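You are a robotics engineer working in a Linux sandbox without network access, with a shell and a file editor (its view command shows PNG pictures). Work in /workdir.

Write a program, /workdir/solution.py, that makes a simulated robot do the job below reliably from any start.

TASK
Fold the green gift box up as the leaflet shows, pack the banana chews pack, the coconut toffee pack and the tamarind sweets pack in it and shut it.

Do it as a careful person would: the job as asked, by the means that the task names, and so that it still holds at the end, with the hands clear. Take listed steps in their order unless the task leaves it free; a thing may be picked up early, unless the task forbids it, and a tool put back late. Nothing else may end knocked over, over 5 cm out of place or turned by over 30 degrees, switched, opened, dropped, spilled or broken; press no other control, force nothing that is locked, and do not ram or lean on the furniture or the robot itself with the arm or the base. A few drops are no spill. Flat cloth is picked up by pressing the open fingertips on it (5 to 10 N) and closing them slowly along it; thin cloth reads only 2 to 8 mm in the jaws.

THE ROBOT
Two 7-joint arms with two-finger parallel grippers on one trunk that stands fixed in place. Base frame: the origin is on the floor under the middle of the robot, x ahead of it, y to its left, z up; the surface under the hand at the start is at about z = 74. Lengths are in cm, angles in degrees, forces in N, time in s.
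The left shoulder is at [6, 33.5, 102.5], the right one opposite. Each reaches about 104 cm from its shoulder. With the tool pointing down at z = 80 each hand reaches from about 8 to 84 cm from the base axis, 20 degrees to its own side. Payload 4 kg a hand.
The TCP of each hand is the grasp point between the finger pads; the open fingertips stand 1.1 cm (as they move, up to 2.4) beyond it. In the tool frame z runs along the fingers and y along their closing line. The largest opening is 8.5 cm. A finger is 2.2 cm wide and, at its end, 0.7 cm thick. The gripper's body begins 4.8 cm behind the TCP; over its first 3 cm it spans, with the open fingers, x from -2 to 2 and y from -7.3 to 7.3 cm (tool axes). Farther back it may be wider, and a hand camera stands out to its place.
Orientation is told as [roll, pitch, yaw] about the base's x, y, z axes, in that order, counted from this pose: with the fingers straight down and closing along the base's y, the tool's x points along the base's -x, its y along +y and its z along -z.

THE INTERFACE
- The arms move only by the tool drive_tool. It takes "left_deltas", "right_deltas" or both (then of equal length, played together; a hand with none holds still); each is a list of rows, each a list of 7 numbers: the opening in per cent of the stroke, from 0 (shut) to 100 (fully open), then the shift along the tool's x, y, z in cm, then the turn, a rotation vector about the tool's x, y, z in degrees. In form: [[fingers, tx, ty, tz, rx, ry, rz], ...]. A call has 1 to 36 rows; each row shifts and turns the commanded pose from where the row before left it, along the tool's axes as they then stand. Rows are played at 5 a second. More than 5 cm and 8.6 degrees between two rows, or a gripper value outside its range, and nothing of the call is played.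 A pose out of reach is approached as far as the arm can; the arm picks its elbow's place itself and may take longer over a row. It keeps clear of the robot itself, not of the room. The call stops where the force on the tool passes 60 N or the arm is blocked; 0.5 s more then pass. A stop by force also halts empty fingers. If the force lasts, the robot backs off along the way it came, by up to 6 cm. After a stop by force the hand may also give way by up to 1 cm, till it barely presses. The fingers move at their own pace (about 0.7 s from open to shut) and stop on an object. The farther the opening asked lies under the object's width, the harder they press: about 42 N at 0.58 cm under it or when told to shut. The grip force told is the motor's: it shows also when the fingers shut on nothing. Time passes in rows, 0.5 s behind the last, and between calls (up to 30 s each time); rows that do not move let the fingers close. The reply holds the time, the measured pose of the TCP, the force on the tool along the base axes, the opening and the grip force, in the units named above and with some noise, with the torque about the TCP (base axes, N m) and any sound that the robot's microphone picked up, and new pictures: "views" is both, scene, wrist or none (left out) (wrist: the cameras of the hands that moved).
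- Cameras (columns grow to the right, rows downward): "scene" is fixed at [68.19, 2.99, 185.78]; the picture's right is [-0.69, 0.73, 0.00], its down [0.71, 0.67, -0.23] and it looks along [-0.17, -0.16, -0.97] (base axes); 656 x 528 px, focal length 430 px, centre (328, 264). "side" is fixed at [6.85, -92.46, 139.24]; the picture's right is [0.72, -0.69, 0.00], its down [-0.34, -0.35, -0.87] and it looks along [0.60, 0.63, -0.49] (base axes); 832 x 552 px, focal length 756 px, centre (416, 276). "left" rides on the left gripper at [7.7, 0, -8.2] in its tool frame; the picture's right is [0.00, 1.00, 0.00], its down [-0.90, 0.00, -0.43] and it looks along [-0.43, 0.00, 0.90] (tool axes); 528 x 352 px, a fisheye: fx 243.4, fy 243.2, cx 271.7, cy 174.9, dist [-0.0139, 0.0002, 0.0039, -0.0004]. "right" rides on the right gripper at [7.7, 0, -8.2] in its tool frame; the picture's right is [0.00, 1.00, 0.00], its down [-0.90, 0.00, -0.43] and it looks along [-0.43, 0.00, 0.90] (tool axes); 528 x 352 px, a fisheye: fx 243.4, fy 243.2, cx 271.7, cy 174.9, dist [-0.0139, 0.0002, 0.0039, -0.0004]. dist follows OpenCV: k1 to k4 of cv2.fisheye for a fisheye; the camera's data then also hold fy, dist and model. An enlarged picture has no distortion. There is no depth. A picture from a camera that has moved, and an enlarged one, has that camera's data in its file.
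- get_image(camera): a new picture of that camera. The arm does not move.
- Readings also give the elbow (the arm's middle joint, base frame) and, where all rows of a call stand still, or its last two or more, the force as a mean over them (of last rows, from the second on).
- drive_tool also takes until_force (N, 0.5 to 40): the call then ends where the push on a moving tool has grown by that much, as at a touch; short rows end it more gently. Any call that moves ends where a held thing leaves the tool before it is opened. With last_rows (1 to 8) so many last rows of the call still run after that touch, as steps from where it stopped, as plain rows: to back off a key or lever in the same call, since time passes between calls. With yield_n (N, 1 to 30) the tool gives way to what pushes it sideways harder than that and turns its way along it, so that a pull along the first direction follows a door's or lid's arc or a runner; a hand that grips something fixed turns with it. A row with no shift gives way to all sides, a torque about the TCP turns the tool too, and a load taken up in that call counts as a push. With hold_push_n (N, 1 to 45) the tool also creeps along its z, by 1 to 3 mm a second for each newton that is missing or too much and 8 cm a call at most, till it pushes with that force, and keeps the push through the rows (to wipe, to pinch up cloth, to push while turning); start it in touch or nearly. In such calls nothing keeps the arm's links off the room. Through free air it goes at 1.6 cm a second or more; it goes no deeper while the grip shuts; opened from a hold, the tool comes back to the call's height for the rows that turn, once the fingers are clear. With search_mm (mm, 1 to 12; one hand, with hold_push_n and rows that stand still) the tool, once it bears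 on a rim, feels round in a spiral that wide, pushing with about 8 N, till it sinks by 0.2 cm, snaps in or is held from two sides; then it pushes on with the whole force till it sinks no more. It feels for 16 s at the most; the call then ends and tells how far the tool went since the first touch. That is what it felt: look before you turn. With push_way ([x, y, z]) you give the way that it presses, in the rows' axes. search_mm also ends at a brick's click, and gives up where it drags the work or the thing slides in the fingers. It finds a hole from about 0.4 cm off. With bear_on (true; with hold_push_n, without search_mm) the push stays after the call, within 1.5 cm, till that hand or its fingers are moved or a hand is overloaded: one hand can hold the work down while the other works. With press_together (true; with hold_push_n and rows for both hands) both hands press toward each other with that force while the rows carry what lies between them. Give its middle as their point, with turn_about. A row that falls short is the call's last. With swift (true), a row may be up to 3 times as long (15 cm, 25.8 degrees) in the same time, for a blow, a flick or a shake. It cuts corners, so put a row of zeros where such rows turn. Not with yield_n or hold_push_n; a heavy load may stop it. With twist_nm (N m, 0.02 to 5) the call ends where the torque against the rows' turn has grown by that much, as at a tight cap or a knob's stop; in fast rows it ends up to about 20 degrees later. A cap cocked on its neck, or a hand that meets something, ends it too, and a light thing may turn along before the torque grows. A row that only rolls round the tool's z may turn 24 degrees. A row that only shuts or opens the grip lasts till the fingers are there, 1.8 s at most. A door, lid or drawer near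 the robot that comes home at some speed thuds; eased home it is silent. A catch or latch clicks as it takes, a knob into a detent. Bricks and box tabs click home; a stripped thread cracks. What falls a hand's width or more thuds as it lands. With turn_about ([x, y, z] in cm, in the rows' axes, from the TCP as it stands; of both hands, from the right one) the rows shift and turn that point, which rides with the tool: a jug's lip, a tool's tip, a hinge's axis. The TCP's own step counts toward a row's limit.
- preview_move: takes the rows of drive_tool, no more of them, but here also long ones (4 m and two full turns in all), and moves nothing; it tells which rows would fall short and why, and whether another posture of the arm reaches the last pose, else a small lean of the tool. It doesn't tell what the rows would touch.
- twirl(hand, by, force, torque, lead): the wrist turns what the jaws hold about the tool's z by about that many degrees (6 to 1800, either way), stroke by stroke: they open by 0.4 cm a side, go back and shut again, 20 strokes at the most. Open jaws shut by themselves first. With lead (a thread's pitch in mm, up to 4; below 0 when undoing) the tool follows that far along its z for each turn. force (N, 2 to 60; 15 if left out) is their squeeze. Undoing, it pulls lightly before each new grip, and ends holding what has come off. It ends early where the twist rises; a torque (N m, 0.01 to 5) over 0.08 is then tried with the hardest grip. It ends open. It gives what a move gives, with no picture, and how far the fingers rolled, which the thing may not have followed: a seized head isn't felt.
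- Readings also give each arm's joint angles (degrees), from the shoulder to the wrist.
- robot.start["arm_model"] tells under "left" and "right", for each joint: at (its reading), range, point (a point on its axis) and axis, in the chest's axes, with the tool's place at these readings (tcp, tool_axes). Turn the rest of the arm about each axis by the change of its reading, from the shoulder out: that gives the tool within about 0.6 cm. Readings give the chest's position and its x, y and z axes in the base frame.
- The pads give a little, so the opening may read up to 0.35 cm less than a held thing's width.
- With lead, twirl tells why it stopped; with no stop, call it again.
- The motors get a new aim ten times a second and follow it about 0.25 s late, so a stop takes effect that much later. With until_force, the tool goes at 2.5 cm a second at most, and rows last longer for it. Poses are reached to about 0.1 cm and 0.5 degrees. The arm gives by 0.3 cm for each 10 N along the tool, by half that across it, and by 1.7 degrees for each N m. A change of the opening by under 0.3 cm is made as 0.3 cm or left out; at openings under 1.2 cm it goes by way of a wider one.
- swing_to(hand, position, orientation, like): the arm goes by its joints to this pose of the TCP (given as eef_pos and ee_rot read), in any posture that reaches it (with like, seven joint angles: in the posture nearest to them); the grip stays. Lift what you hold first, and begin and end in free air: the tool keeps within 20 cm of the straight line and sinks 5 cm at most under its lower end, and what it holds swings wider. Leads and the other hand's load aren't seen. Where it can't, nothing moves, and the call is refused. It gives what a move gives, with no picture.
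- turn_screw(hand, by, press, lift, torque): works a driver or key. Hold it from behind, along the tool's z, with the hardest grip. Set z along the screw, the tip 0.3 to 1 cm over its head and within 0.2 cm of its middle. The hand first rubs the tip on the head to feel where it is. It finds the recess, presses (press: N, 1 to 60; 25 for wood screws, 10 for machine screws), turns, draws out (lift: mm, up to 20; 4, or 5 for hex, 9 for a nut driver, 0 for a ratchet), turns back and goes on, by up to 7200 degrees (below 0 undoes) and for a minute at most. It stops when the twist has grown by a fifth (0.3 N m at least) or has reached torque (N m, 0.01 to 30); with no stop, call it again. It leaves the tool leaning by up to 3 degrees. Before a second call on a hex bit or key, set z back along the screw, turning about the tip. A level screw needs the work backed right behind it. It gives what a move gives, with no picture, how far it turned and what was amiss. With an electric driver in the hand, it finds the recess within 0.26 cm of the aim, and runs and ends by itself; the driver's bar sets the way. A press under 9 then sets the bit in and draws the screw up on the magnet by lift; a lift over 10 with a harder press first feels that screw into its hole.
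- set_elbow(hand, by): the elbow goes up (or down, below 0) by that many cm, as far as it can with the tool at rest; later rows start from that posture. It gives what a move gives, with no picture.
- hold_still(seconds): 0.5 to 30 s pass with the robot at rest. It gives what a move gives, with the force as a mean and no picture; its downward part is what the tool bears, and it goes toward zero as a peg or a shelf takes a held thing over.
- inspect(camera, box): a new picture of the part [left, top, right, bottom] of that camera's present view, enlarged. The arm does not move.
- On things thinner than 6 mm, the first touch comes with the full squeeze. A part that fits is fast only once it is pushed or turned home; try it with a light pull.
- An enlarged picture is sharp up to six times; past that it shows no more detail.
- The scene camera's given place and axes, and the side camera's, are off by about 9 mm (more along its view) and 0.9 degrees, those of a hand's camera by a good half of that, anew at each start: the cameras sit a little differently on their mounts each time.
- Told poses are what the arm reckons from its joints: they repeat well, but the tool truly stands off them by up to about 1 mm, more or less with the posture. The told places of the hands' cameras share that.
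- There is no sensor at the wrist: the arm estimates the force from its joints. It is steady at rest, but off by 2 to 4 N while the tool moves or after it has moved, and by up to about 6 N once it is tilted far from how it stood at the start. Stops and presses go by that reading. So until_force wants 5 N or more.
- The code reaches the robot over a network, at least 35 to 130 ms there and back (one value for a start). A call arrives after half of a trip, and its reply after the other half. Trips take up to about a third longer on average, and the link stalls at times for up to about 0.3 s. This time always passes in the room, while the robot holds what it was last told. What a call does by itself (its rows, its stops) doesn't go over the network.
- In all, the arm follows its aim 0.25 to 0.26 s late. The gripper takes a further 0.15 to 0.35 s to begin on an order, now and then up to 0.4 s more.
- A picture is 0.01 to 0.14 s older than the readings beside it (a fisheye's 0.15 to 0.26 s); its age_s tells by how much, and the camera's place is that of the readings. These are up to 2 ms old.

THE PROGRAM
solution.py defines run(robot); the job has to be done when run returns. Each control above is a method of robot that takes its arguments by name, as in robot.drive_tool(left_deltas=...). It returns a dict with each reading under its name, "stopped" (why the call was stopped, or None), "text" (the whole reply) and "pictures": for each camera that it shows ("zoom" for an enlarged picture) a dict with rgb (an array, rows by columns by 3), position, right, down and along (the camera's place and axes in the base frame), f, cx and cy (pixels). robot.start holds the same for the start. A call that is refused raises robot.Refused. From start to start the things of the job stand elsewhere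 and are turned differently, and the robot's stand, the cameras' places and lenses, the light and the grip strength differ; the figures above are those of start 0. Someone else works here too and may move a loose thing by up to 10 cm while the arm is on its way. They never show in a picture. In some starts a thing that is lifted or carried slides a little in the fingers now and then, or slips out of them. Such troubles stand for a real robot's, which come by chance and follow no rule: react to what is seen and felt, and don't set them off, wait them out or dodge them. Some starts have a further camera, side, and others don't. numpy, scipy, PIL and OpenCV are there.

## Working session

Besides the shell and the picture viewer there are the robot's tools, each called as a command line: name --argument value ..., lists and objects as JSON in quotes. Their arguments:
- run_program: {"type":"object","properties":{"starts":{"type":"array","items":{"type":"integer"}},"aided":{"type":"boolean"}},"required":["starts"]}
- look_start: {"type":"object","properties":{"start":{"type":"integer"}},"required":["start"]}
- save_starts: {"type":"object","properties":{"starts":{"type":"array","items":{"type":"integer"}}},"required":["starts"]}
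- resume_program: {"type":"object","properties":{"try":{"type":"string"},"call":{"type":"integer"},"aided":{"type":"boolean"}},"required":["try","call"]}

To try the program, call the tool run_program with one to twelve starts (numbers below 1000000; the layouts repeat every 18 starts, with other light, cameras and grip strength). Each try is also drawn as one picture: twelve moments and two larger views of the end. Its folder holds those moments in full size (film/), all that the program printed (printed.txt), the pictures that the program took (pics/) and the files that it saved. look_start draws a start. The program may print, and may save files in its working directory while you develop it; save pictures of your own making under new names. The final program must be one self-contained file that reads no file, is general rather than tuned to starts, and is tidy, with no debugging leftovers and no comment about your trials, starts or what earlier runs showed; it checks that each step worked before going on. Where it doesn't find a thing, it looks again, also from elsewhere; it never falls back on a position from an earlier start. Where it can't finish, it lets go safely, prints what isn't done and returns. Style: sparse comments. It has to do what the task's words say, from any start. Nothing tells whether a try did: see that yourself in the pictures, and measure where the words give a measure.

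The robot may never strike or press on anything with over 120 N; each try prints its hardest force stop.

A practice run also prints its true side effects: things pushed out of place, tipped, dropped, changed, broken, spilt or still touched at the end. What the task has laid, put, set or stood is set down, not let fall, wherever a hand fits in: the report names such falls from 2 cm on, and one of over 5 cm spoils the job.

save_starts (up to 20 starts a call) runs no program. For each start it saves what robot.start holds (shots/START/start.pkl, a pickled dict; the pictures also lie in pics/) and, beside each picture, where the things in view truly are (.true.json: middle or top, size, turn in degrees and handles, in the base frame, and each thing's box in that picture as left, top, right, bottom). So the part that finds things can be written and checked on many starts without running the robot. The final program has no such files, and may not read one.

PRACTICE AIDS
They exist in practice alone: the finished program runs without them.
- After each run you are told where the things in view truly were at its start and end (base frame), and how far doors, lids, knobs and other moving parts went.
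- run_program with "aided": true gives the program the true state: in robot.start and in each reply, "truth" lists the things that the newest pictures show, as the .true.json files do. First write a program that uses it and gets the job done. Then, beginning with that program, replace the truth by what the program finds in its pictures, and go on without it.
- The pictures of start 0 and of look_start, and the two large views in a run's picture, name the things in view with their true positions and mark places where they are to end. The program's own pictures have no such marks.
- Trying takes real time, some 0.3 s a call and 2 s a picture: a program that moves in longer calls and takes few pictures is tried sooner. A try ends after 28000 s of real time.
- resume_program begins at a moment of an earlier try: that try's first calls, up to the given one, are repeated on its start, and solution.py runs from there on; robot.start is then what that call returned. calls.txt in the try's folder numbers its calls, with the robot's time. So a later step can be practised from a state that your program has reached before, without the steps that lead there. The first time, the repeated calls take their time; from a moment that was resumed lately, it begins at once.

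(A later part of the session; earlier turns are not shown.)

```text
truly, at the start (base frame, cm): green gift box middle [59.1, 1.0, 74.1], turned 63.0 degrees; banana chews pack middle [34.4, 37.1, 75.1], turned -4.0 degrees; green gift box inside top [58.7, 1.2, 74.3], turned 63.0 degrees; coconut toffee pack middle [64.7, 40.5, 75.1], turned 149.0 degrees; tamarind sweets pack middle [43.5, -29.9, 75.1], turned 164.0 degrees; green gift box right lid wing middle [47.1, 20.9, 74.1], turned to 0.0 degrees (shut 90.0, open 0.0); green gift box left inner wall middle [49.3, -17.8, 74.1], turned to 0.0 degrees (shut 90.0, open 0.0); green gift box left wall top middle [50.9, -14.7, 74.1], turned to 0.0 degrees (shut 90.0, open 0.0); green gift box left back ear middle [44.2, -6.4, 74.1], turned to 0.0 degrees (shut 90.0, open 0.0); green gift box left outer wall middle [52.6, -11.5, 74.1], turned to 0.0 degrees (shut 90.0, open 0.0); green gift box right back ear middle [56.6, 17.5, 74.1], turned to 0.0 degrees (shut 90.0, open 0.0); green gift box left lid wing middle [35.9, -0.6, 74.1], turned to 0.0 degrees (shut 90.0, open 0.0); green gift box tuck flap middle [33.3, 14.4, 74.1], turned to -0.0 degrees (shut 90.0, open 0.0); green gift box lid middle [41.6, 10.1, 74.1], turned to 0.0 degrees (shut 90.0, open 0.0); green gift box left front ear middle [61.5, -15.5, 74.1], turned to -0.0 degrees (shut 90.0, open 0.0); green gift box back wall middle [50.3, 5.6, 74.1], turned to -0.0 degrees (shut 90.0, open 0.0)
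truly, at the end (base frame, cm): green gift box middle [51.8, 13.9, 74.1], turned -89.0 degrees; banana chews pack middle [52.3, 19.6, 75.4], turned 1.0 degrees; green gift box inside top [52.2, 13.9, 74.3], turned -89.0 degrees; coconut toffee pack middle [52.4, 7.8, 75.4], turned 180.0 degrees; tamarind sweets pack middle [52.5, 13.7, 75.4], turned -180.0 degrees; green gift box right wall top middle [51.9, 3.4, 80.7], turned to 85.7 degrees (shut 90.0, open 0.0); green gift box left wall top middle [51.7, 24.4, 80.6], turned to 90.7 degrees (shut 90.0, open 0.0); green gift box right front ear middle [48.2, 3.4, 77.3], turned to 89.6 degrees (shut 90.0, open 0.0); green gift box left front ear middle [48.0, 24.4, 77.3], turned to 89.6 degrees (shut 90.0, open 0.0); green gift box right outer wall middle [51.9, 3.1, 77.4], turned to 89.6 degrees (shut 90.0, open 0.0); green gift box left outer wall middle [51.7, 24.8, 77.4], turned to 89.6 degrees (shut 90.0, open 0.0); green gift box right lid wing middle [51.9, 4.3, 78.1], turned to 91.5 degrees (shut 90.0, open 0.0); green gift box right inner wall middle [51.9, 3.8, 77.5], turned to 93.7 degrees (shut 90.0, open 0.0); green gift box left lid wing middle [51.7, 23.5, 78.1], turned to 92.7 degrees (shut 90.0, open 0.0); green gift box left inner wall middle [51.7, 24.1, 77.4], turned to 88.7 degrees (shut 90.0, open 0.0); green gift box right back ear middle [55.5, 3.4, 77.2], turned to 89.6 degrees (shut 90.0, open 0.0)
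truly, parts that move: green gift box right lid wing turns from 90 (shut) to 0 (open) degrees: 0 at the start, -0.5 to 155.5 on the way, 91.5 at the end; green gift box left inner wall turns from 90 (shut) to 0 (open) degrees: 0 at the start, 0 to 130.1 on the way, 88.7 at the end; green gift box left wall top turns from 90 (shut) to 0 (open) degrees: 0 at the start, 0 to 92.4 on the way, 90.7 at the end; green gift box left back ear turns from 90 (shut) to 0 (open) degrees: 0 at the start, -27.9 to 148.7 on the way, 89.6 at the end; green gift box left outer wall turns from 90 (shut) to 0 (open) degrees: 0 at the start, -0.1 to 90.5 on the way, 89.6 at the end; green gift box right back ear turns from 90 (shut) to 0 (open) degrees: 0 at the start, -13.5 to 150.9 on the way, 89.6 at the end; green gift box left lid wing turns from 90 (shut) to 0 (open) degrees: 0 at the start, -18.8 to 157.4 on the way, 92.7 at the end; green gift box tuck flap turns from 90 (shut) to 0 (open) degrees: -0 at the start, -0 to 133.9 on the way, 89.6 at the end

start 12071: the program ran to its end; ended at 921 s after 386 calls; force stops 0; side effects: none; picture: runs/077_start12071/film.png
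truly, at the start (base frame, cm): green gift box middle [38.7, -5.4, 74.1], turned -61.0 degrees; banana chews pack middle [39.4, 36.7, 75.1], turned -71.0 degrees; green gift box inside top [39.0, -5.2, 74.3], turned -61.0 degrees; coconut toffee pack middle [54.7, 29.1, 75.1], turned 88.0 degrees; tamarind sweets pack middle [33.3, -32.9, 75.1], turned 151.0 degrees; green gift box right inner wall middle [49.0, -23.9, 74.1], turned to 0.0 degrees (shut 90.0, open 0.0); green gift box right wall top middle [47.2, -20.9, 74.1], turned to 0.0 degrees (shut 90.0, open 0.0); green gift box right outer wall middle [45.5, -17.7, 74.1], turned to 0.0 degrees (shut 90.0, open 0.0); green gift box right back ear middle [53.8, -12.4, 74.1], turned to 0.0 degrees (shut 90.0, open 0.0); gift box leaflet middle [76.9, -33.7, 87.3], turned -80.0 degrees; green gift box right front ear middle [36.7, -21.9, 74.1], turned to -0.0 degrees (shut 90.0, open 0.0); green gift box right lid wing middle [61.9, -6.4, 74.1], turned to 0.0 degrees (shut 90.0, open 0.0); green gift box left lid wing middle [50.1, 14.8, 74.1], turned to 0.0 degrees (shut 90.0, open 0.0); green gift box back wall middle [47.3, -0.6, 74.1], turned to -0.0 degrees (shut 90.0, open 0.0); green gift box left back ear middle [40.7, 11.2, 74.1], turned to 0.0 degrees (shut 90.0, open 0.0); green gift box front wall middle [30.0, -10.2, 74.1], turned to 0.0 degrees (shut 90.0, open 0.0)
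truly, at the end (base frame, cm): green gift box middle [53.6, 12.3, 74.1], turned -89.0 degrees; banana chews pack middle [54.0, 18.4, 75.4], turned 2.0 degrees; green gift box inside top [54.0, 12.3, 74.3], turned -89.0 degrees; coconut toffee pack middle [54.4, 6.3, 75.4], turned 0.0 degrees; tamarind sweets pack middle [53.9, 12.3, 75.4], turned -178.0 degrees; green gift box right wall top middle [53.7, 1.8, 80.7], turned to 87.5 degrees (shut 90.0, open 0.0); green gift box left wall top middle [53.4, 22.8, 80.6], turned to 92.0 degrees (shut 90.0, open 0.0); green gift box left front ear middle [49.7, 22.8, 77.3], turned to 89.6 degrees (shut 90.0, open 0.0); green gift box right front ear middle [50.0, 1.8, 77.3], turned to 89.6 degrees (shut 90.0, open 0.0); green gift box left outer wall middle [53.4, 23.2, 77.4], turned to 89.6 degrees (shut 90.0, open 0.0); green gift box right outer wall middle [53.7, 1.5, 77.4], turned to 89.6 degrees (shut 90.0, open 0.0); green gift box right lid wing middle [53.7, 2.7, 78.0], turned to 90.5 degrees (shut 90.0, open 0.0); green gift box left lid wing middle [53.4, 21.9, 78.0], turned to 93.9 degrees (shut 90.0, open 0.0); green gift box right inner wall middle [53.7, 2.2, 77.5], turned to 91.9 degrees (shut 90.0, open 0.0); green gift box left inner wall middle [53.4, 22.5, 77.4], turned to 87.4 degrees (shut 90.0, open 0.0); green gift box left back ear middle [57.0, 22.9, 77.2], turned to 89.6 degrees (shut 90.0, open 0.0)
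truly, parts that move: green gift box right inner wall turns from 90 (shut) to 0 (open) degrees: 0 at the start, -0.1 to 135.5 on the way, 91.9 at the end; green gift box right wall top turns from 90 (shut) to 0 (open) degrees: 0 at the start, 0 to 90.6 on the way, 87.5 at the end; green gift box right outer wall turns from 90 (shut) to 0 (open) degrees: 0 at the start, -0.1 to 90.5 on the way, 89.6 at the end; green gift box right back ear turns from 90 (shut) to 0 (open) degrees: 0 at the start, -25.3 to 150.8 on the way, 89.6 at the end; green gift box right front ear turns from 90 (shut) to 0 (open) degrees: -0 at the start, -33.7 to 155.5 on the way, 89.6 at the end; green gift box right lid wing turns from 90 (shut) to 0 (open) degrees: 0 at the start, -0.5 to 154 on the way, 90.5 at the end; green gift box left lid wing turns from 90 (shut) to 0 (open) degrees: 0 at the start, -18.6 to 159.4 on the way, 93.9 at the end; green gift box back wall turns from 90 (shut) to 0 (open) degrees: -0 at the start, -0 to 151.7 on the way, 91.2 at the end

start 13189: the program ran to its end; ended at 899 s after 365 calls; force stops 0; side effects: none; picture: runs/077_start13189/film.png
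truly, at the start (base frame, cm): green gift box middle [59.4, 6.3, 74.1], turned -167.0 degrees; banana chews pack middle [48.5, 34.7, 75.1], turned 81.0 degrees; green gift box inside top [59.5, 5.9, 74.3], turned -167.0 degrees; coconut toffee pack middle [63.2, 29.0, 75.1], turned -90.0 degrees; tamarind sweets pack middle [42.9, -30.5, 75.1], turned -167.0 degrees; green gift box right lid wing middle [52.1, -15.7, 74.1], turned to 0.0 degrees (shut 90.0, open 0.0); green gift box right back ear middle [48.5, -6.3, 74.1], turned to 0.0 degrees (shut 90.0, open 0.0); green gift box lid middle [63.9, -12.8, 74.1], turned to 0.0 degrees (shut 90.0, open 0.0); green gift box back wall middle [61.7, -3.3, 74.1], turned to -0.0 degrees (shut 90.0, open 0.0); green gift box tuck flap middle [66.0, -22.0, 74.1], turned to -0.0 degrees (shut 90.0, open 0.0); green gift box right outer wall middle [45.7, 3.1, 74.1], turned to 0.0 degrees (shut 90.0, open 0.0); green gift box right wall top middle [42.2, 2.3, 74.1], turned to 0.0 degrees (shut 90.0, open 0.0); green gift box right front ear middle [44.0, 12.8, 74.1], turned to -0.0 degrees (shut 90.0, open 0.0); green gift box right inner wall middle [38.7, 1.5, 74.1], turned to 0.0 degrees (shut 90.0, open 0.0); green gift box front wall middle [57.2, 15.9, 74.1], turned to 0.0 degrees (shut 90.0, open 0.0); green gift box left lid wing middle [75.7, -10.2, 74.1], turned to 0.0 degrees (shut 90.0, open 0.0)
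truly, at the end (base frame, cm): green gift box middle [53.6, 11.5, 74.1], turned -92.0 degrees; banana chews pack middle [54.3, 17.3, 75.4], turned -1.0 degrees; green gift box inside top [54.0, 11.4, 74.3], turned -92.0 degrees; coconut toffee pack middle [54.0, 5.3, 75.4], turned -3.0 degrees; tamarind sweets pack middle [54.3, 11.2, 75.4], turned 178.0 degrees; green gift box right wall top middle [53.2, 0.9, 80.7], turned to 84.0 degrees (shut 90.0, open 0.0); green gift box left wall top middle [54.0, 22.0, 80.7], turned to 89.8 degrees (shut 90.0, open 0.0); green gift box left front ear middle [50.3, 22.1, 77.3], turned to 89.6 degrees (shut 90.0, open 0.0); green gift box right front ear middle [49.5, 1.1, 77.3], turned to 89.6 degrees (shut 90.0, open 0.0); green gift box right outer wall middle [53.2, 0.6, 77.4], turned to 89.6 degrees (shut 90.0, open 0.0); green gift box left outer wall middle [54.0, 22.3, 77.4], turned to 89.6 degrees (shut 90.0, open 0.0); green gift box right lid wing middle [53.2, 1.9, 78.0], turned to 92.4 degrees (shut 90.0, open 0.0); green gift box left lid wing middle [53.9, 21.0, 78.0], turned to 92.8 degrees (shut 90.0, open 0.0); green gift box right inner wall middle [53.2, 1.3, 77.5], turned to 95.4 degrees (shut 90.0, open 0.0); green gift box left inner wall middle [53.9, 21.6, 77.5], turned to 89.6 degrees (shut 90.0, open 0.0); green gift box right back ear middle [56.8, 0.8, 77.2], turned to 89.6 degrees (shut 90.0, open 0.0)
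truly, parts that move: green gift box right lid wing turns from 90 (shut) to 0 (open) degrees: 0 at the start, 0 to 156.9 on the way, 92.4 at the end; green gift box right back ear turns from 90 (shut) to 0 (open) degrees: 0 at the start, -15.5 to 150.4 on the way, 89.6 at the end; green gift box lid turns from 90 (shut) to 0 (open) degrees: 0 at the start, -51.9 to 90.6 on the way, 90.6 at the end; green gift box back wall turns from 90 (shut) to 0 (open) degrees: -0 at the start, -0 to 147.9 on the way, 91.2 at the end; green gift box tuck flap turns from 90 (shut) to 0 (open) degrees: -0 at the start, -0 to 133.6 on the way, 89 at the end; green gift box right outer wall turns from 90 (shut) to 0 (open) degrees: 0 at the start, -0.1 to 90.5 on the way, 89.6 at the end; green gift box right wall top turns from 90 (shut) to 0 (open) degrees: 0 at the start, -0.1 to 87.1 on the way, 84 at the end; green gift box right front ear turns from 90 (shut) to 0 (open) degrees: -0 at the start, -33.8 to 152.9 on the way, 89.6 at the end

start 14307: the program ran to its end; ended at 884 s after 362 calls; force stops 0; side effects: none; picture: runs/077_start14307/film.png
truly, at the start (base frame, cm): green gift box middle [55.8, -4.1, 74.1], turned -83.0 degrees; banana chews pack middle [51.6, 26.6, 75.1], turned -165.0 degrees; green gift box inside top [56.2, -4.0, 74.3], turned -83.0 degrees; coconut toffee pack middle [67.8, 18.0, 75.1], turned 160.0 degrees; tamarind sweets pack middle [41.0, -54.3, 75.1], turned -26.0 degrees; green gift box left inner wall middle [53.3, 17.0, 74.1], turned to 0.0 degrees (shut 90.0, open 0.0); green gift box left wall top middle [53.7, 13.5, 74.1], turned to 0.0 degrees (shut 90.0, open 0.0); green gift box left outer wall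 middle [54.1, 10.0, 74.1], turned to 0.0 degrees (shut 90.0, open 0.0); green gift box left front ear middle [44.5, 8.2, 74.1], turned to -0.0 degrees (shut 90.0, open 0.0); green gift box left back ear middle [63.9, 10.5, 74.1], turned to 0.0 degrees (shut 90.0, open 0.0); green gift box right front ear middle [47.6, -18.6, 74.1], turned to -0.0 degrees (shut 90.0, open 0.0); green gift box front wall middle [45.9, -5.2, 74.1], turned to 0.0 degrees (shut 90.0, open 0.0); green gift box right outer wall middle [57.4, -18.1, 74.1], turned to 0.0 degrees (shut 90.0, open 0.0); green gift box right wall top middle [57.8, -21.6, 74.1], turned to 0.0 degrees (shut 90.0, open 0.0); green gift box right inner wall middle [58.2, -25.1, 74.1], turned to 0.0 degrees (shut 90.0, open 0.0); green gift box left lid wing middle [74.0, 10.3, 74.1], turned to 0.0 degrees (shut 90.0, open 0.0)
truly, at the end (base frame, cm): green gift box middle [54.1, 11.8, 74.1], turned -92.0 degrees; banana chews pack middle [54.9, 17.8, 75.4], turned 178.0 degrees; green gift box inside top [54.5, 11.8, 74.3], turned -92.0 degrees; coconut toffee pack middle [54.4, 5.8, 75.4], turned 177.0 degrees; tamarind sweets pack middle [54.5, 11.7, 75.4], turned -2.0 degrees; green gift box left wall top middle [54.5, 22.3, 80.6], turned to 92.0 degrees (shut 90.0, open 0.0); green gift box right wall top middle [53.7, 1.3, 80.7], turned to 86.7 degrees (shut 90.0, open 0.0); green gift box left front ear middle [50.8, 22.5, 77.3], turned to 89.6 degrees (shut 90.0, open 0.0); green gift box right front ear middle [50.0, 1.5, 77.3], turned to 89.6 degrees (shut 90.0, open 0.0); green gift box left outer wall middle [54.5, 22.7, 77.4], turned to 89.6 degrees (shut 90.0, open 0.0); green gift box right outer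 wall middle [53.7, 1.0, 77.4], turned to 89.6 degrees (shut 90.0, open 0.0); green gift box left lid wing middle [54.4, 21.5, 78.0], turned to 91.4 degrees (shut 90.0, open 0.0); green gift box left inner wall middle [54.5, 22.0, 77.4], turned to 87.4 degrees (shut 90.0, open 0.0); green gift box right inner wall middle [53.7, 1.7, 77.5], turned to 92.6 degrees (shut 90.0, open 0.0); green gift box right lid wing middle [53.7, 2.3, 78.0], turned to 94.0 degrees (shut 90.0, open 0.0); green gift box left back ear middle [58.1, 22.2, 77.2], turned to 89.6 degrees (shut 90.0, open 0.0)
truly, parts that move: green gift box left inner wall turns from 90 (shut) to 0 (open) degrees: 0 at the start, 0 to 137.1 on the way, 87.4 at the end; green gift box left wall top turns from 90 (shut) to 0 (open) degrees: 0 at the start, 0 to 93.5 on the way, 92 at the end; green gift box left outer wall turns from 90 (shut) to 0 (open) degrees: 0 at the start, -0.1 to 90.5 on the way, 89.6 at the end; green gift box left front ear turns from 90 (shut) to 0 (open) degrees: -0 at the start, -32.4 to 154.2 on the way, 89.6 at the end; green gift box left back ear turns from 90 (shut) to 0 (open) degrees: 0 at the start, -49.6 to 150.9 on the way, 89.6 at the end; green gift box right front ear turns from 90 (shut) to 0 (open) degrees: -0 at the start, -34 to 154.7 on the way, 89.6 at the end; green gift box front wall turns from 90 (shut) to 0 (open) degrees: 0 at the start, 0 to 148 on the way, 89.2 at the end; green gift box right outer wall turns from 90 (shut) to 0 (open) degrees: 0 at the start, -0.1 to 90.5 on the way, 89.6 at the end
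```

```bash
cd /workdir && ls runs | tail -15 && for d in runs/077_start*; do echo "== $d"; cat $d/printed.txt | tail -8; done; cmp solution.py dev/old/final_v2.py && echo same
```

```text
076_start140
076_start141
076_start142
077_start10953
077_start12071
077_start13189
077_start14307
077_start2016
077_start3133
077_start4250
077_start5367
077_start6484
077_start7601
077_start8729
077_start9835
== runs/077_start10953
== runs/077_start12071
== runs/077_start13189
== runs/077_start14307
== runs/077_start2016
== runs/077_start3133
== runs/077_start4250
== runs/077_start5367
== runs/077_start6484
== runs/077_start7601
== runs/077_start8729
== runs/077_start9835
same
```

```bash
cd /workdir && cat tmp/ends.py && python3 tmp/ends.py 077; ls runs/077_start7601 runs/077_start7601/pics | head -150
```

```text
# last hand-camera pictures of each run
import sys,glob,cv2,numpy as np
L=[]
for d in sorted(glob.glob(f'/workdir/runs/{sys.argv[1]}_start*')):
    im=cv2.imread(sorted(glob.glob(d+'/pics/*_right.png'))[-1])[40:300,228:528]; cv2.putText(im,d.split('start')[-1],(4,16),0,0.6,(0,255,255),2); L.append(im)
while len(L)%4: L.append(L[0]*0)
cv2.imwrite('/workdir/tmp/m.png',np.vstack([np.hstack(L[i:i+4]) for i in range(0,len(L),4)]))
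runs/077_start7601:
calls.txt
film
film.png
pics
printed.txt
solution.py

runs/077_start7601/pics:
000_left.json
000_left.png
000_right.json
000_right.png
000_scene.json
000_scene.png
000_side.json
000_side.png
005_scene.json
005_scene.png
006_left.json
006_left.png
007_right.json
007_right.png
010_left.json
010_left.png
024_left.json
024_left.png
027_left.json
027_left.png
040_left.json
040_left.png
045_left.json
045_left.png
046_right.json
046_right.png
051_left.json
051_left.png
052_right.json
052_right.png
055_left.json
055_left.png
056_right.json
056_right.png
058_left.json
058_left.png
059_right.json
059_right.png
062_left.json
062_left.png
063_right.json
063_right.png
067_zoom.json
067_zoom.png
068_left.json
068_left.png
069_right.json
069_right.png
094_zoom.json
094_zoom.png
095_left.json
095_left.png
096_right.json
096_right.png
120_zoom.json
120_zoom.png
121_left.json
121_left.png
122_right.json
122_right.png
136_zoom.json
136_zoom.png
137_left.json
137_left.png
138_right.json
138_right.png
153_zoom.json
153_zoom.png
154_left.json
154_left.png
155_right.json
155_right.png
173_zoom.json
173_zoom.png
174_left.json
174_left.png
175_right.json
175_right.png
200_zoom.json
200_zoom.png
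201_left.json
201_left.png
202_right.json
202_right.png
219_zoom.json
219_zoom.png
220_left.json
220_left.png
221_right.json
221_right.png
249_zoom.json
249_zoom.png
250_left.json
250_left.png
251_right.json
251_right.png
264_zoom.json
264_zoom.png
265_left.json
265_left.png
266_right.json
266_right.png
273_zoom.json
273_zoom.png
274_left.json
274_left.png
275_right.json
275_right.png
286_zoom.json
286_zoom.png
287_left.json
287_left.png
288_right.json
288_right.png
291_left.json
291_left.png
298_zoom.json
298_zoom.png
299_left.json
299_left.png
300_right.json
300_right.png
303_left.json
303_left.png
310_left.json
310_left.png
312_zoom.json
312_zoom.png
313_left.json
313_left.png
314_right.json
314_right.png
316_left.json
316_left.png
323_zoom.json
323_zoom.png
324_left.json
324_left.png
325_right.json
325_right.png
328_left.json
```

View /workdir/tmp/m.png

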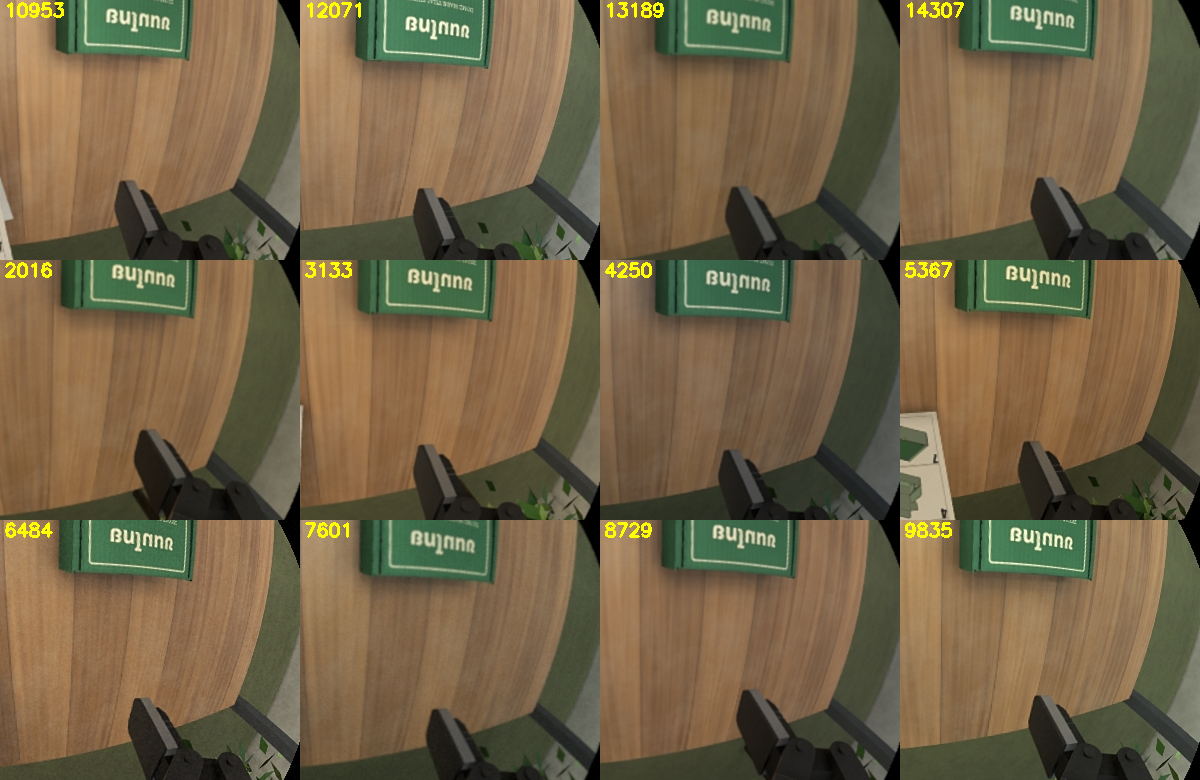

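```bash
cd /workdir && ls runs/077_start7601/pics/*.png | tail -30; wc -l runs/077_start*/calls.txt; sed -n 280,370p runs/077_start7601/calls.txt | cut -c1-170
```

```text
runs/077_start7601/pics/324_left.png
runs/077_start7601/pics/325_right.png
runs/077_start7601/pics/328_left.png
runs/077_start7601/pics/335_left.png
runs/077_start7601/pics/337_zoom.png
runs/077_start7601/pics/338_left.png
runs/077_start7601/pics/339_right.png
runs/077_start7601/pics/341_right.png
runs/077_start7601/pics/348_zoom.png
runs/077_start7601/pics/349_left.png
runs/077_start7601/pics/350_right.png
runs/077_start7601/pics/353_right.png
runs/077_start7601/pics/358_right.png
runs/077_start7601/pics/360_zoom.png
runs/077_start7601/pics/361_left.png
runs/077_start7601/pics/362_right.png
runs/077_start7601/pics/364_left.png
runs/077_start7601/pics/366_zoom.png
runs/077_start7601/pics/367_left.png
runs/077_start7601/pics/368_right.png
runs/077_start7601/pics/370_left.png
runs/077_start7601/pics/372_zoom.png
runs/077_start7601/pics/373_left.png
runs/077_start7601/pics/374_right.png
runs/077_start7601/pics/381_zoom.png
runs/077_start7601/pics/382_left.png
runs/077_start7601/pics/383_right.png
runs/077_start7601/pics/393_zoom.png
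runs/077_start7601/pics/394_left.png
runs/077_start7601/pics/395_right.png
  411 runs/077_start10953/calls.txt
  386 runs/077_start12071/calls.txt
  365 runs/077_start13189/calls.txt
  362 runs/077_start14307/calls.txt
  369 runs/077_start2016/calls.txt
  341 runs/077_start3133/calls.txt
  404 runs/077_start4250/calls.txt
  351 runs/077_start5367/calls.txt
  366 runs/077_start6484/calls.txt
  349 runs/077_start7601/calls.txt
  356 runs/077_start8729/calls.txt
  347 runs/077_start9835/calls.txt
 4407 total
280 769.1 s get_image
281 769.2 s get_image
282 772.1 s drive_tool
283 773.7 s drive_tool
284 773.9 s get_image
285 779.1 s drive_tool
286 781.0 s drive_tool
287 782.8 s drive_tool
288 785.7 s drive_tool
289 787.1 s drive_tool
290 788.7 s drive_tool
291 788.8 s get_image
292 791.3 s drive_tool
293 791.4 s inspect
294 791.6 s get_image
295 791.8 s get_image
296 797.0 s drive_tool
297 797.1 s get_image
298 801.0 s drive_tool
299 802.7 s drive_tool
300 804.7 s drive_tool
301 806.0 s drive_tool
302 809.6 s drive_tool
303 809.8 s inspect
304 809.9 s get_image
305 810.1 s get_image
306 812.7 s drive_tool
307 814.5 s drive_tool
308 814.6 s get_image
309 820.0 s drive_tool
310 821.7 s drive_tool
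311 823.1 s drive_tool
312 824.5 s drive_tool
313 824.6 s get_image
314 826.9 s drive_tool
315 827.0 s inspect
316 827.2 s get_image
317 827.4 s get_image
318 830.9 s drive_tool
319 831.1 s get_image
320 833.1 s drive_tool
321 833.2 s inspect
322 833.4 s get_image
323 833.6 s get_image
324 838.2 s drive_tool
325 838.3 s get_image
326 840.8 s drive_tool
327 841.0 s inspect
328 841.1 s get_image
329 841.2 s get_image
330 850.1 s drive_tool
331 852.8 s hold_still
332 856.4 s drive_tool
333 859.5 s drive_tool
334 861.8 s drive_tool
335 861.9 s inspect
336 862.0 s get_image
337 862.2 s get_image
338 865.4 s drive_tool
339 869.5 s drive_tool
340 876.8 s drive_tool
341 880.2 s drive_tool
342 895.9 s hold_still
343 898.7 s drive_tool
344 901.8 s drive_tool
345 904.0 s drive_tool
346 904.2 s inspect
347 904.3 s get_image
348 904.6 s get_image
349 907.9 s drive_tool
```

```bash
cd /workdir && wc solution.py && sed -n 1,420p solution.py
```

```text
 1311  8257 65051 solution.py
"""Folds the green gift box as its leaflet shows, packs the three sweets packs in it and shuts it."""
import re

import cv2
import numpy as np
from scipy.optimize import least_squares
from scipy.spatial.transform import Rotation as Rot

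HANDS = ('left', 'right')
HAND = {-1: 'left', 1: 'right'}
DOWN = np.diag([-1., 1., -1.])
U, V, W = np.eye(3)
STROKE = 8.5
TABLE = 74.0
CARD = 0.3


def sind(a):
    return np.sin(np.radians(a))


def cosd(a):
    return np.cos(np.radians(a))


def vec(*a):
    return np.array(a, float)


def unit(a):
    return a / (np.linalg.norm(a, axis=-1, keepdims=True) + 1e-12)


def turn(axis, deg):
    return Rot.from_rotvec(unit(axis) * np.radians(deg)).as_matrix()


def wrap(a, period=360):
    return (a + period / 2) % period - period / 2


def tilt(deg, toward):
    """The upright, tipped toward a level direction."""
    return W * cosd(deg) + unit(toward) * sind(deg)


def aim(up, cam):
    """Tool axes with the wrist in direction `up` and the camera on side `cam`."""
    z = -unit(up)
    x = unit(cam - z * (cam @ z))
    return np.stack([x, np.cross(z, x), z], 1)


def reach(gap):
    """How far the fingertips stand beyond the TCP at this opening."""
    return np.sqrt(5.75 ** 2 - (gap / 2 - 0.57) ** 2) - 3.3


def between(start, end, steps):
    """Even steps from one (position, axes, opening) to another."""
    spin = Rot.from_matrix(start[1].T @ end[1]).as_rotvec()
    return [(start[0] + (end[0] - start[0]) * t, start[1] @ Rot.from_rotvec(spin * t).as_matrix(),
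             start[2] + (end[2] - start[2]) * t) for t in np.arange(1, steps + 1) / steps]


class Failed(Exception):
    pass


class Pose:
    """A place for the fingertips' middle (or the tool point `ref` beside it), with an opening and a pace."""

    def __init__(self, at, axes, gap=0.0, step=3.0, ref=(0, 0, 0)):
        self.axes, self.gap, self.step = axes, gap, step
        self.tcp = vec(*at) - axes @ (vec(*ref) + W * reach(gap))


class Arms:
    """Plays poses given in the box's frame: u to the right, v toward the lid, w up from the table."""

    def __init__(self, robot):
        self.robot = robot
        self.state, self.clicks = robot.start, 0
        self.set_frame(0, 0, 0)
        self.gap = {h: min(STROKE, self.width(h)) for h in HANDS}
        self.cmd = {h: self.measured(h) for h in HANDS}

    def call(self, name, **args):
        try:
            reply = getattr(self.robot, name)(**args)
        except self.robot.Refused as refusal:
            self.cmd = {hand: self.measured(hand) for hand in HANDS}
            raise Failed(str(refusal))
        self.clicks += len(re.findall('heard:.*click', reply['text']))
        if 'left_eef_pos' in reply:
            self.state = reply
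        return reply

    def measured(self, hand):
        axes = Rot.from_euler('xyz', self.state[hand + '_ee_rot'], degrees=True).as_matrix() @ DOWN
        return vec(*self.state[hand + '_eef_pos']), axes

    def set_frame(self, x, y, yaw):
        self.origin, self.axes = vec(x, y, TABLE), turn(W, yaw)

    def tip(self, hand):
        p, axes = self.measured(hand)
        return self.axes.T @ (p + axes[:, 2] * reach(min(STROKE, self.width(hand))) - self.origin)

    def width(self, hand):
        return self.state[hand + '_gripper_width']

    def force(self, hand):
        return self.axes.T @ vec(*self.state[hand + '_contact_force'])

    def here(self, hand, shift=(0, 0, 0), gap=None, step=3.0):
        """The commanded pose, shifted."""
        p, axes = self.cmd[hand]
        pose = Pose((0, 0, 0), self.axes.T @ axes, self.gap[hand] if gap is None else gap, step)
        pose.tcp = self.axes.T @ (p - self.origin) + shift
        return pose

    def anchor(self, *hands):
        """Rows are relative, so small errors add up: in free air, take the readings' word."""
        for hand in hands:
            p, axes = self.measured(hand)
            self.cmd[hand] = p, between((*self.cmd[hand], 0), (p, axes, 0), 2)[0][1]

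    def rows(self, hand, poses):
        track, outward = [(*self.cmd[hand], self.gap[hand])], V if hand == 'left' else -V
        for pose in poses:
            stops = [(self.origin + self.axes @ pose.tcp, self.axes @ pose.axes, pose.gap)]
            spin = Rot.from_matrix(stops[0][1] @ track[-1][1].T).as_rotvec(degrees=True)
            p, axes, gap = between(track[-1], stops[0], 2)[0]
            if abs(spin[2]) > 120 and axes[:, 0] @ outward > 0:
                # The wrist only has the range to turn its camera round by the inner side.
                stops.insert(0, (p, turn(spin, 180) @ axes, gap))
            for q, to, gap in stops:
                p, axes, _ = track[-1]
                steps = max(np.linalg.norm(q - p) / pose.step, np.degrees(Rot.from_matrix(axes.T @ to).magnitude()) / 8, 1)
                track += between(track[-1], (q, to, gap), int(np.ceil(steps - 1e-6)))
        return track[1:]

    def move(self, plans, may_stop=False, **args):
        """Plays a list of poses for each hand; tells whether it ran to its end."""
        tracks = {h: self.rows(h, poses) for h, poses in plans.items()}
        length = max(map(len, tracks.values()))
        tracks = {h: track + track[-1:] * (length - len(track)) for h, track in tracks.items()}
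        while any(tracks.values()):
            deltas = {}
            for hand, track in tracks.items():
                p, axes = self.cmd[hand]
                deltas[hand + '_deltas'] = rows = []
                for q, to, gap in track[:36]:
                    spin = Rot.from_matrix(axes.T @ to).as_rotvec(degrees=True)
                    rows.append([float(x) for x in (np.clip(gap / STROKE * 100, 0, 100), *axes.T @ (q - p), *spin)])
                    p, axes, self.gap[hand] = q, to, gap
                self.cmd[hand] = p, axes
            reply = self.call('drive_tool', **deltas, **args)
            parted = re.search(r'stopped in row (\d+).*left the tool', reply['text'])
            if parted:
                # Fingers coming off the card end the call too: take up both hands' aims again.
                tracks = {h: track[int(parted[1]) - 1:] for h, track in tracks.items()}
                length = max(map(len, tracks.values()))
                for hand in HANDS:
                    track = tracks.get(hand) or [(*self.cmd[hand], self.gap[hand])] * length
                    self.cmd[hand] = self.measured(hand)
                    tracks[hand] = between((*self.cmd[hand], track[0][2]), track[0], 3) + track[1:]
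                continue
            short = [h for h in HANDS if reply['stopped'] or h + ' hand out of reach' in reply['text']]
            for hand in short:
                self.cmd[hand] = self.measured(hand)
            if short and not may_stop:
                raise Failed(reply['stopped'] or f'the {short[0]} hand fell short')
            if short:
                return False
            tracks = {h: track[36:] for h, track in tracks.items()}
        return True

    def go(self, hand, *poses, **args):
        return self.move({hand: poses}, **args)

    def both(self, poses, **args):
        """Moves both hands at once; `poses` is told the side, -1 or 1."""
        return self.move({hand: poses(s) for s, hand in HAND.items()}, **args)

    def wait(self, seconds):
        self.call('hold_still', seconds=seconds)

    def swing(self, hand, position, axes, like):
        angles = Rot.from_matrix(axes @ DOWN).as_euler('xyz', degrees=True)
        self.call('swing_to', hand=hand, position=[float(x) for x in position],
                  orientation=[float(x) for x in angles], like=list(like))
        self.cmd[hand] = vec(*position), axes


def mirrored(half):
    return half + [(-u, v) for u, v in half[::-1]]


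def blank_panels():
    """name: (parent, point on the crease, axis it folds about, outline when flat)"""
    panels = {
        'base': (None, (0, 0), U, mirrored([(10.83, -6.65), (10.83, 6.65)])),
        'front': ('base', (0, -6.65), -U, mirrored([(10.5, -13.15), (10.5, -6.65)])),
        'back': ('base', (0, 6.65), U, mirrored([(10.5, 6.65), (10.5, 13.15)])),
        'lid': ('back', (0, 13.15), U, mirrored([(9.7, 13.15), (9.7, 26.1)])),
        'tuck': ('lid', (0, 26.1), U, mirrored([(9.2, 26.1), (9.2, 30.5), (7.7, 32)])),
    }
    ear = [(10.5, 6.85), (16.7, 6.85), (16.7, 11.35), (14.2, 12.7), (10.5, 12.95)]
    for s in HAND:
        for name, parent, outline in (
                ('front ear', 'front', [(u, -v) for u, v in ear]),
                ('back ear', 'back', ear),
                ('outer', 'base', [(10.83, -6.8), (17.34, -6.8), (17.34, 6.8), (10.83, 6.8)]),
                ('top', ('outer', s), [(17.34, -6.5), (18, -6.4), (18, 6.4), (17.34, 6.5)]),
                ('inner', ('top', s), [(18, -6.35), (24.4, -6.1), (24.4, 6.1), (18, 6.35)]),
                ('wing', 'lid', [(9.7, 13.3), (12, 14.2), (14, 16.6), (15.2, 18.8), (15.2, 23.4), (9.7, 25.4)])):
            panels[name, s] = parent, (s * outline[0][0], 0), -s * V, [(s * u, v) for u, v in outline]
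    return panels


PANELS = blank_panels()


def faces(place, folds):
    """The panels' corners in the base frame, each list filled up to the same length."""
    frames, corners = {None: (turn(W, place[2]), vec(place[0], place[1], TABLE + CARD / 2))}, []
    for name, (parent, crease, axis, outline) in PANELS.items():
        axes, origin = frames[parent]
        crease, fold = vec(*crease, 0), turn(axis, folds.get(name, 0))
        frames[name] = axes, origin = axes @ fold, origin + axes @ (crease - fold @ crease)
        corners.append(origin + np.array(outline + outline[:7 - len(outline)]) @ axes[:, :2].T)
    return np.array(corners)


def outside(rays, eye, corners):
    """How far each ray passes outside the card's silhouette, in cm; below 0 within it."""
    corners = corners - eye
    normal = np.cross(corners[:, 1] - corners[:, 0], corners[:, 2] - corners[:, 1])
    facing = np.sign(np.sum(normal * corners[:, 0], 1))
    corners = corners - unit(normal)[:, None] * facing[:, None, None] * CARD / 2
    middle = corners[:, :4].mean(1)
    sides = unit(np.cross(corners[:, 1:], corners[:, :-1])) * facing[:, None, None]
    beyond = (rays @ sides.reshape(-1, 3).T).reshape(len(rays), *sides.shape[:2]).max(2)
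    spread = np.arccos(np.sum(unit(corners) * unit(middle)[:, None], 2).min(1))
    beyond = np.maximum(beyond, np.arccos(np.clip(rays @ unit(middle).T, -1, 1)) - spread)
    return (beyond * np.linalg.norm(middle, axis=1)).min(1)


def thinned(points, count):
    return points[np.random.default_rng(0).permutation(len(points))[:count]]


def solid(mask):
    """The mask without thin parts, such as the card's brown cut edges or leaves."""
    return mask & (cv2.blur(mask.astype(np.float32), (9, 9)) > 0.55)


class View:
    """A picture, sorted into card and bare table. `mount` corrects its camera: a shift and a turn."""

    def __init__(self, picture, mount):
        self.lens, self.mount = picture, mount
        self.rgb = picture['rgb'].astype(np.float32) + 4
        red, green, blue = cv2.GaussianBlur(self.rgb, (0, 0), 0.7).transpose(2, 0, 1)
        warm, cool = np.log(red / green), np.log(blue / green)
        self.card = solid((warm < -0.22) & (warm - cool < 0.15) & (green > 25))
        self.wood = solid((warm > 0.14) & (warm < 0.4) & (warm + cool < 0.08) & (cool > -0.58) & (red > 65))
        self.balance, self.yellow = red - green, np.clip(-cool, 0.35, 0.8)

    def camera(self, mount=None):
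        mount = self.mount if mount is None else mount
        axes = Rot.from_matrix(np.array([self.lens[k] for k in ('right', 'down', 'along')]).T)
        return self.lens['position'] + axes.apply(mount[:3]), (axes * Rot.from_rotvec(mount[3:], degrees=True)).as_matrix()

    def radius(self, angle):
        if self.lens.get('model') != 'fisheye':
            return np.tan(np.minimum(angle, 1.4))
        return angle * np.polyval([*self.lens['dist'][::-1], 1], angle ** 2)

    def scale(self):
        lens = self.lens
        return vec(lens['f'], lens.get('fy', lens['f'])), vec(lens['cx'], lens['cy']) - 0.5

    def rays(self, pixels):
        """Directions in the camera's own axes."""
        focal, centre = self.scale()
        flat, angles = (pixels - centre) / focal, np.linspace(0, 1.4, 1000)
        angle = np.interp(np.linalg.norm(flat, axis=1), self.radius(angles), angles)
        return np.c_[unit(flat) * np.sin(angle)[:, None], np.cos(angle)]

    def pixels(self, points):
        (eye, axes), (focal, centre) = self.camera(), self.scale()
        local = unit((points - eye) @ axes)
        return centre + focal * unit(local[..., :2]) * self.radius(np.arccos(local[..., 2:]))

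    def sample(self, image, points):
        at = self.pixels(points).astype(np.float32)
        return cv2.remap(image.astype(np.float32), at[..., 0], at[..., 1], cv2.INTER_LINEAR)

    def outline(self):
        """Pixels, to a fraction, where card borders on bare table."""
        found = []
        for flip in (1, -1):
            balance, card, wood = (a.T if flip < 0 else a for a in (self.balance, self.card, self.wood))
            row, col = np.nonzero((balance[:, 2:-3] > 0) != (balance[:, 3:-2] > 0))
            clean = card[row, col] & wood[row, col + 5] | wood[row, col] & card[row, col + 5]
            row, col = row[clean], col[clean] + 2
            found.append(np.c_[col + balance[row, col] / (balance[row, col] - balance[row, col + 1]), row][:, ::flip])
        return np.vstack(found)

    def evidence(self, corners, margin):
        """Rays through the outline, the card and the table near the box as it is expected."""
        eye, axes = self.camera()
        groups = []
        for pixels, count in ((self.outline(), 400), (np.argwhere(self.card)[:, ::-1], 150), (np.argwhere(self.wood)[:, ::-1], 300)):
            rays = self.rays(thinned(pixels, 6 * count))
            groups.append(rays[outside(rays @ axes.T, eye, corners) < margin][:count] if len(rays) else rays)
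        return groups

    def misfit(self, evidence, corners, mount=None):
        eye, axes = self.camera(mount)
        off = outside(np.vstack(evidence) @ axes.T, eye, corners)
        edge, card, wood = np.split(off, np.cumsum([len(group) for group in evidence[:2]]))
        return np.r_[edge, np.maximum(card, 0), np.minimum(wood, 0)]


def fit(views, place, folds, loose=(), calibrate=False, margin=4):
    """Adjusts the box's place, the `loose` folds and, if asked, the cameras' mounts to the views."""
    evidence = [view.evidence(faces(place, folds), margin) for view in views]
    mounts = list({id(view.mount): view.mount for view in views}.values()) if calibrate else []

    def unpack(x):
        trial = {id(mount): values for mount, values in zip(mounts, x[3 + len(loose):].reshape(-1, 6))}
        return x[:3], {**folds, **dict(zip(loose, x[3:]))}, trial

    def misfit(x, scale):
        place, folds, trial = unpack(x)
        corners = faces(place, folds)
        off = np.concatenate([v.misfit(e, corners, trial.get(id(v.mount))) for v, e in zip(views, evidence)])
        return np.r_[np.sign(off) * scale * np.sqrt(np.log1p((off / scale) ** 2)), (x - start) * stiffness]

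    x = np.concatenate([place, [folds.get(name, 0) for name in loose], *mounts])
    start = np.r_[x[:3 + len(loose)], np.zeros(6 * len(mounts))]
    stiffness = np.r_[0.05, 0.05, 0.02, np.full(len(loose), 0.04), np.full(6 * len(mounts), 0.4)]
    for scale in (1.0, 0.15):
        x = least_squares(misfit, x, args=(scale,), x_scale='jac', xtol=1e-5, ftol=1e-4, max_nfev=25).x
    place, folds, trial = unpack(x)
    for mount in mounts:
        mount[:] = trial[id(mount)]
    corners = faces(place, folds)
    off = np.concatenate([v.misfit(e, corners)[:len(e[0])] for v, e in zip(views, evidence)])
    return place, folds, np.sum(np.abs(off) < 0.35) / max(len(off), 150)


def likeliest(views, guesses):
    """Of several guesses (place, folds, ...), the one that the views contradict least; in doubt the first."""
    shapes = [faces(*guess[:2]) for guess in guesses]
    evidence = [view.evidence(np.vstack(shapes[::len(shapes) // 20 + 1]), 4) for view in views]
    costs = [sum(np.sum(np.log1p(v.misfit(e, corners) ** 2)) for v, e in zip(views, evidence)) for corners in shapes]
    costs[0] -= 3
    return guesses[np.argmin(costs)]


def chart(x, y, z):
    return np.stack(np.broadcast_arrays(x[:, None], y[None], z), -1)


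GRID = chart(np.arange(10., 111), np.arange(-70., 71), TABLE)


def footprint(place, points):
    """How far points of the table lie outside the flat blank."""
    eye = vec(*place[:2], TABLE + 1000)
    return outside(unit(points.reshape(-1, 3) - eye), eye, faces(place, {})).reshape(points.shape[:-1])


def find_blank(views):
    """The flat blank's place, to a centimetre or two, and the share of it that was seen as card."""
    green = np.clip(sum(view.sample(view.card, GRID) - view.sample(view.wood, GRID) for view in views), -1, 1)
    span, found = np.arange(-36., 37), []
    for yaw in range(-180, 180, 5):
        off = footprint((0, 0, yaw), chart(span, span, TABLE))
        pattern = (np.select([off < 0.01, off < 4], [1, -1]) / np.sum(off < 4)).astype(np.float32)
        score = cv2.filter2D(green, -1, pattern, borderType=cv2.BORDER_CONSTANT)
        found.append((score.max(), *GRID.reshape(-1, 3)[score.argmax(), :2], yaw))
    score, *place = max(found)
    return vec(*place), score


PACKS = {'banana': (10, 5), 'tamarind': (8, 4.6), 'coconut': (9, 4.8)}
PACK_HEIGHT = 2.2


def label(name, yaw, pitch, margin, printed=True):
    """A sketch of a pack's top, plain or with a border line and rows of text, and the area it covers with a margin."""
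    length, width = PACKS[name]
    span = np.arange(-int(5.8 / pitch), int(5.8 / pitch) + 1) * pitch
    u, v, _ = np.moveaxis(chart(span, span, 0) @ turn(W, yaw), -1, 0)
    rim = np.minimum(length / 2 - np.abs(u), width / 2 - np.abs(v))
    ink = 0.6 * np.exp(-((rim - 0.38) / max(0.22, pitch)) ** 2)
    for middle, height, share, weight in ((0.15, 0.12, 0.37, 1), (-0.11, 0.07, 0.38, 0.7), (-0.26, 0.05, 0.08, 0.5)):
        ink += weight * np.exp(-((v / width - middle) / height) ** 4 - (u / length / share) ** 16)
    ink, area = ink if printed else np.clip(rim / pitch, -0.5, 0.5), (rim > -margin) / np.sum(rim > -margin)
    ink -= np.sum(ink * area)
    return ink * area / np.sqrt(np.sum(ink ** 2 * area)), area


def match_label(view, name, around, reach, pitch, yaws, height):
    """Places (x, y, yaw) on a grid round a point, and how well the pack's top matches at each."""
    points = chart(*(middle + np.arange(-half - 5.8, half + 5.8, pitch) for middle, half in zip(around, reach)), height)
    light = np.log(view.sample(view.rgb[..., 1], points) + 1) * (-1 if name == 'banana' else 1)
    card = view.sample(view.card, points)
    clear = 1.001 - view.sample(cv2.dilate(view.card.astype(np.uint8), np.ones((9, 9))), points)
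    blur = lambda image, width: cv2.GaussianBlur(image, (0, 0), width / pitch)
    light = light * clear + (1 - clear) * blur(light * clear, 1) / blur(clear, 1)
    strokes = cv2.morphologyEx(light, cv2.MORPH_TOPHAT, cv2.getStructuringElement(cv2.MORPH_ELLIPSE, (int(1.3 / pitch) | 1,) * 2))
    scores = np.array([-cv2.filter2D(card, -1, label(name, yaw, pitch, 0)[1]) for yaw in yaws])
    layers = [(light, -0.1, True, 0.35), (strokes, 0.3, True, 0.65)]
```

```bash
cd /workdir && python3 - <<'E'
import glob,cv2,numpy as np
L=[]
for d in sorted(glob.glob('runs/077_start*')):
    z=sorted(glob.glob(d+'/pics/*_zoom.png'))
    im=cv2.imread(z[-3]); im=cv2.resize(im,(400,int(400*im.shape[0]/im.shape[1])))
    c=np.zeros((340,400,3),np.uint8); h=min(340,im.shape[0]); c[:h]=im[:h]
    cv2.putText(c,d.split('start')[-1]+' '+z[-3][-12:-9],(4,18),0,0.6,(0,255,255),2); L.append(c)
cv2.imwrite('tmp/m2.png',np.vstack([np.hstack(L[i:i+4]) for i in range(0,12,4)]))
E
```

```text
(no output)
```

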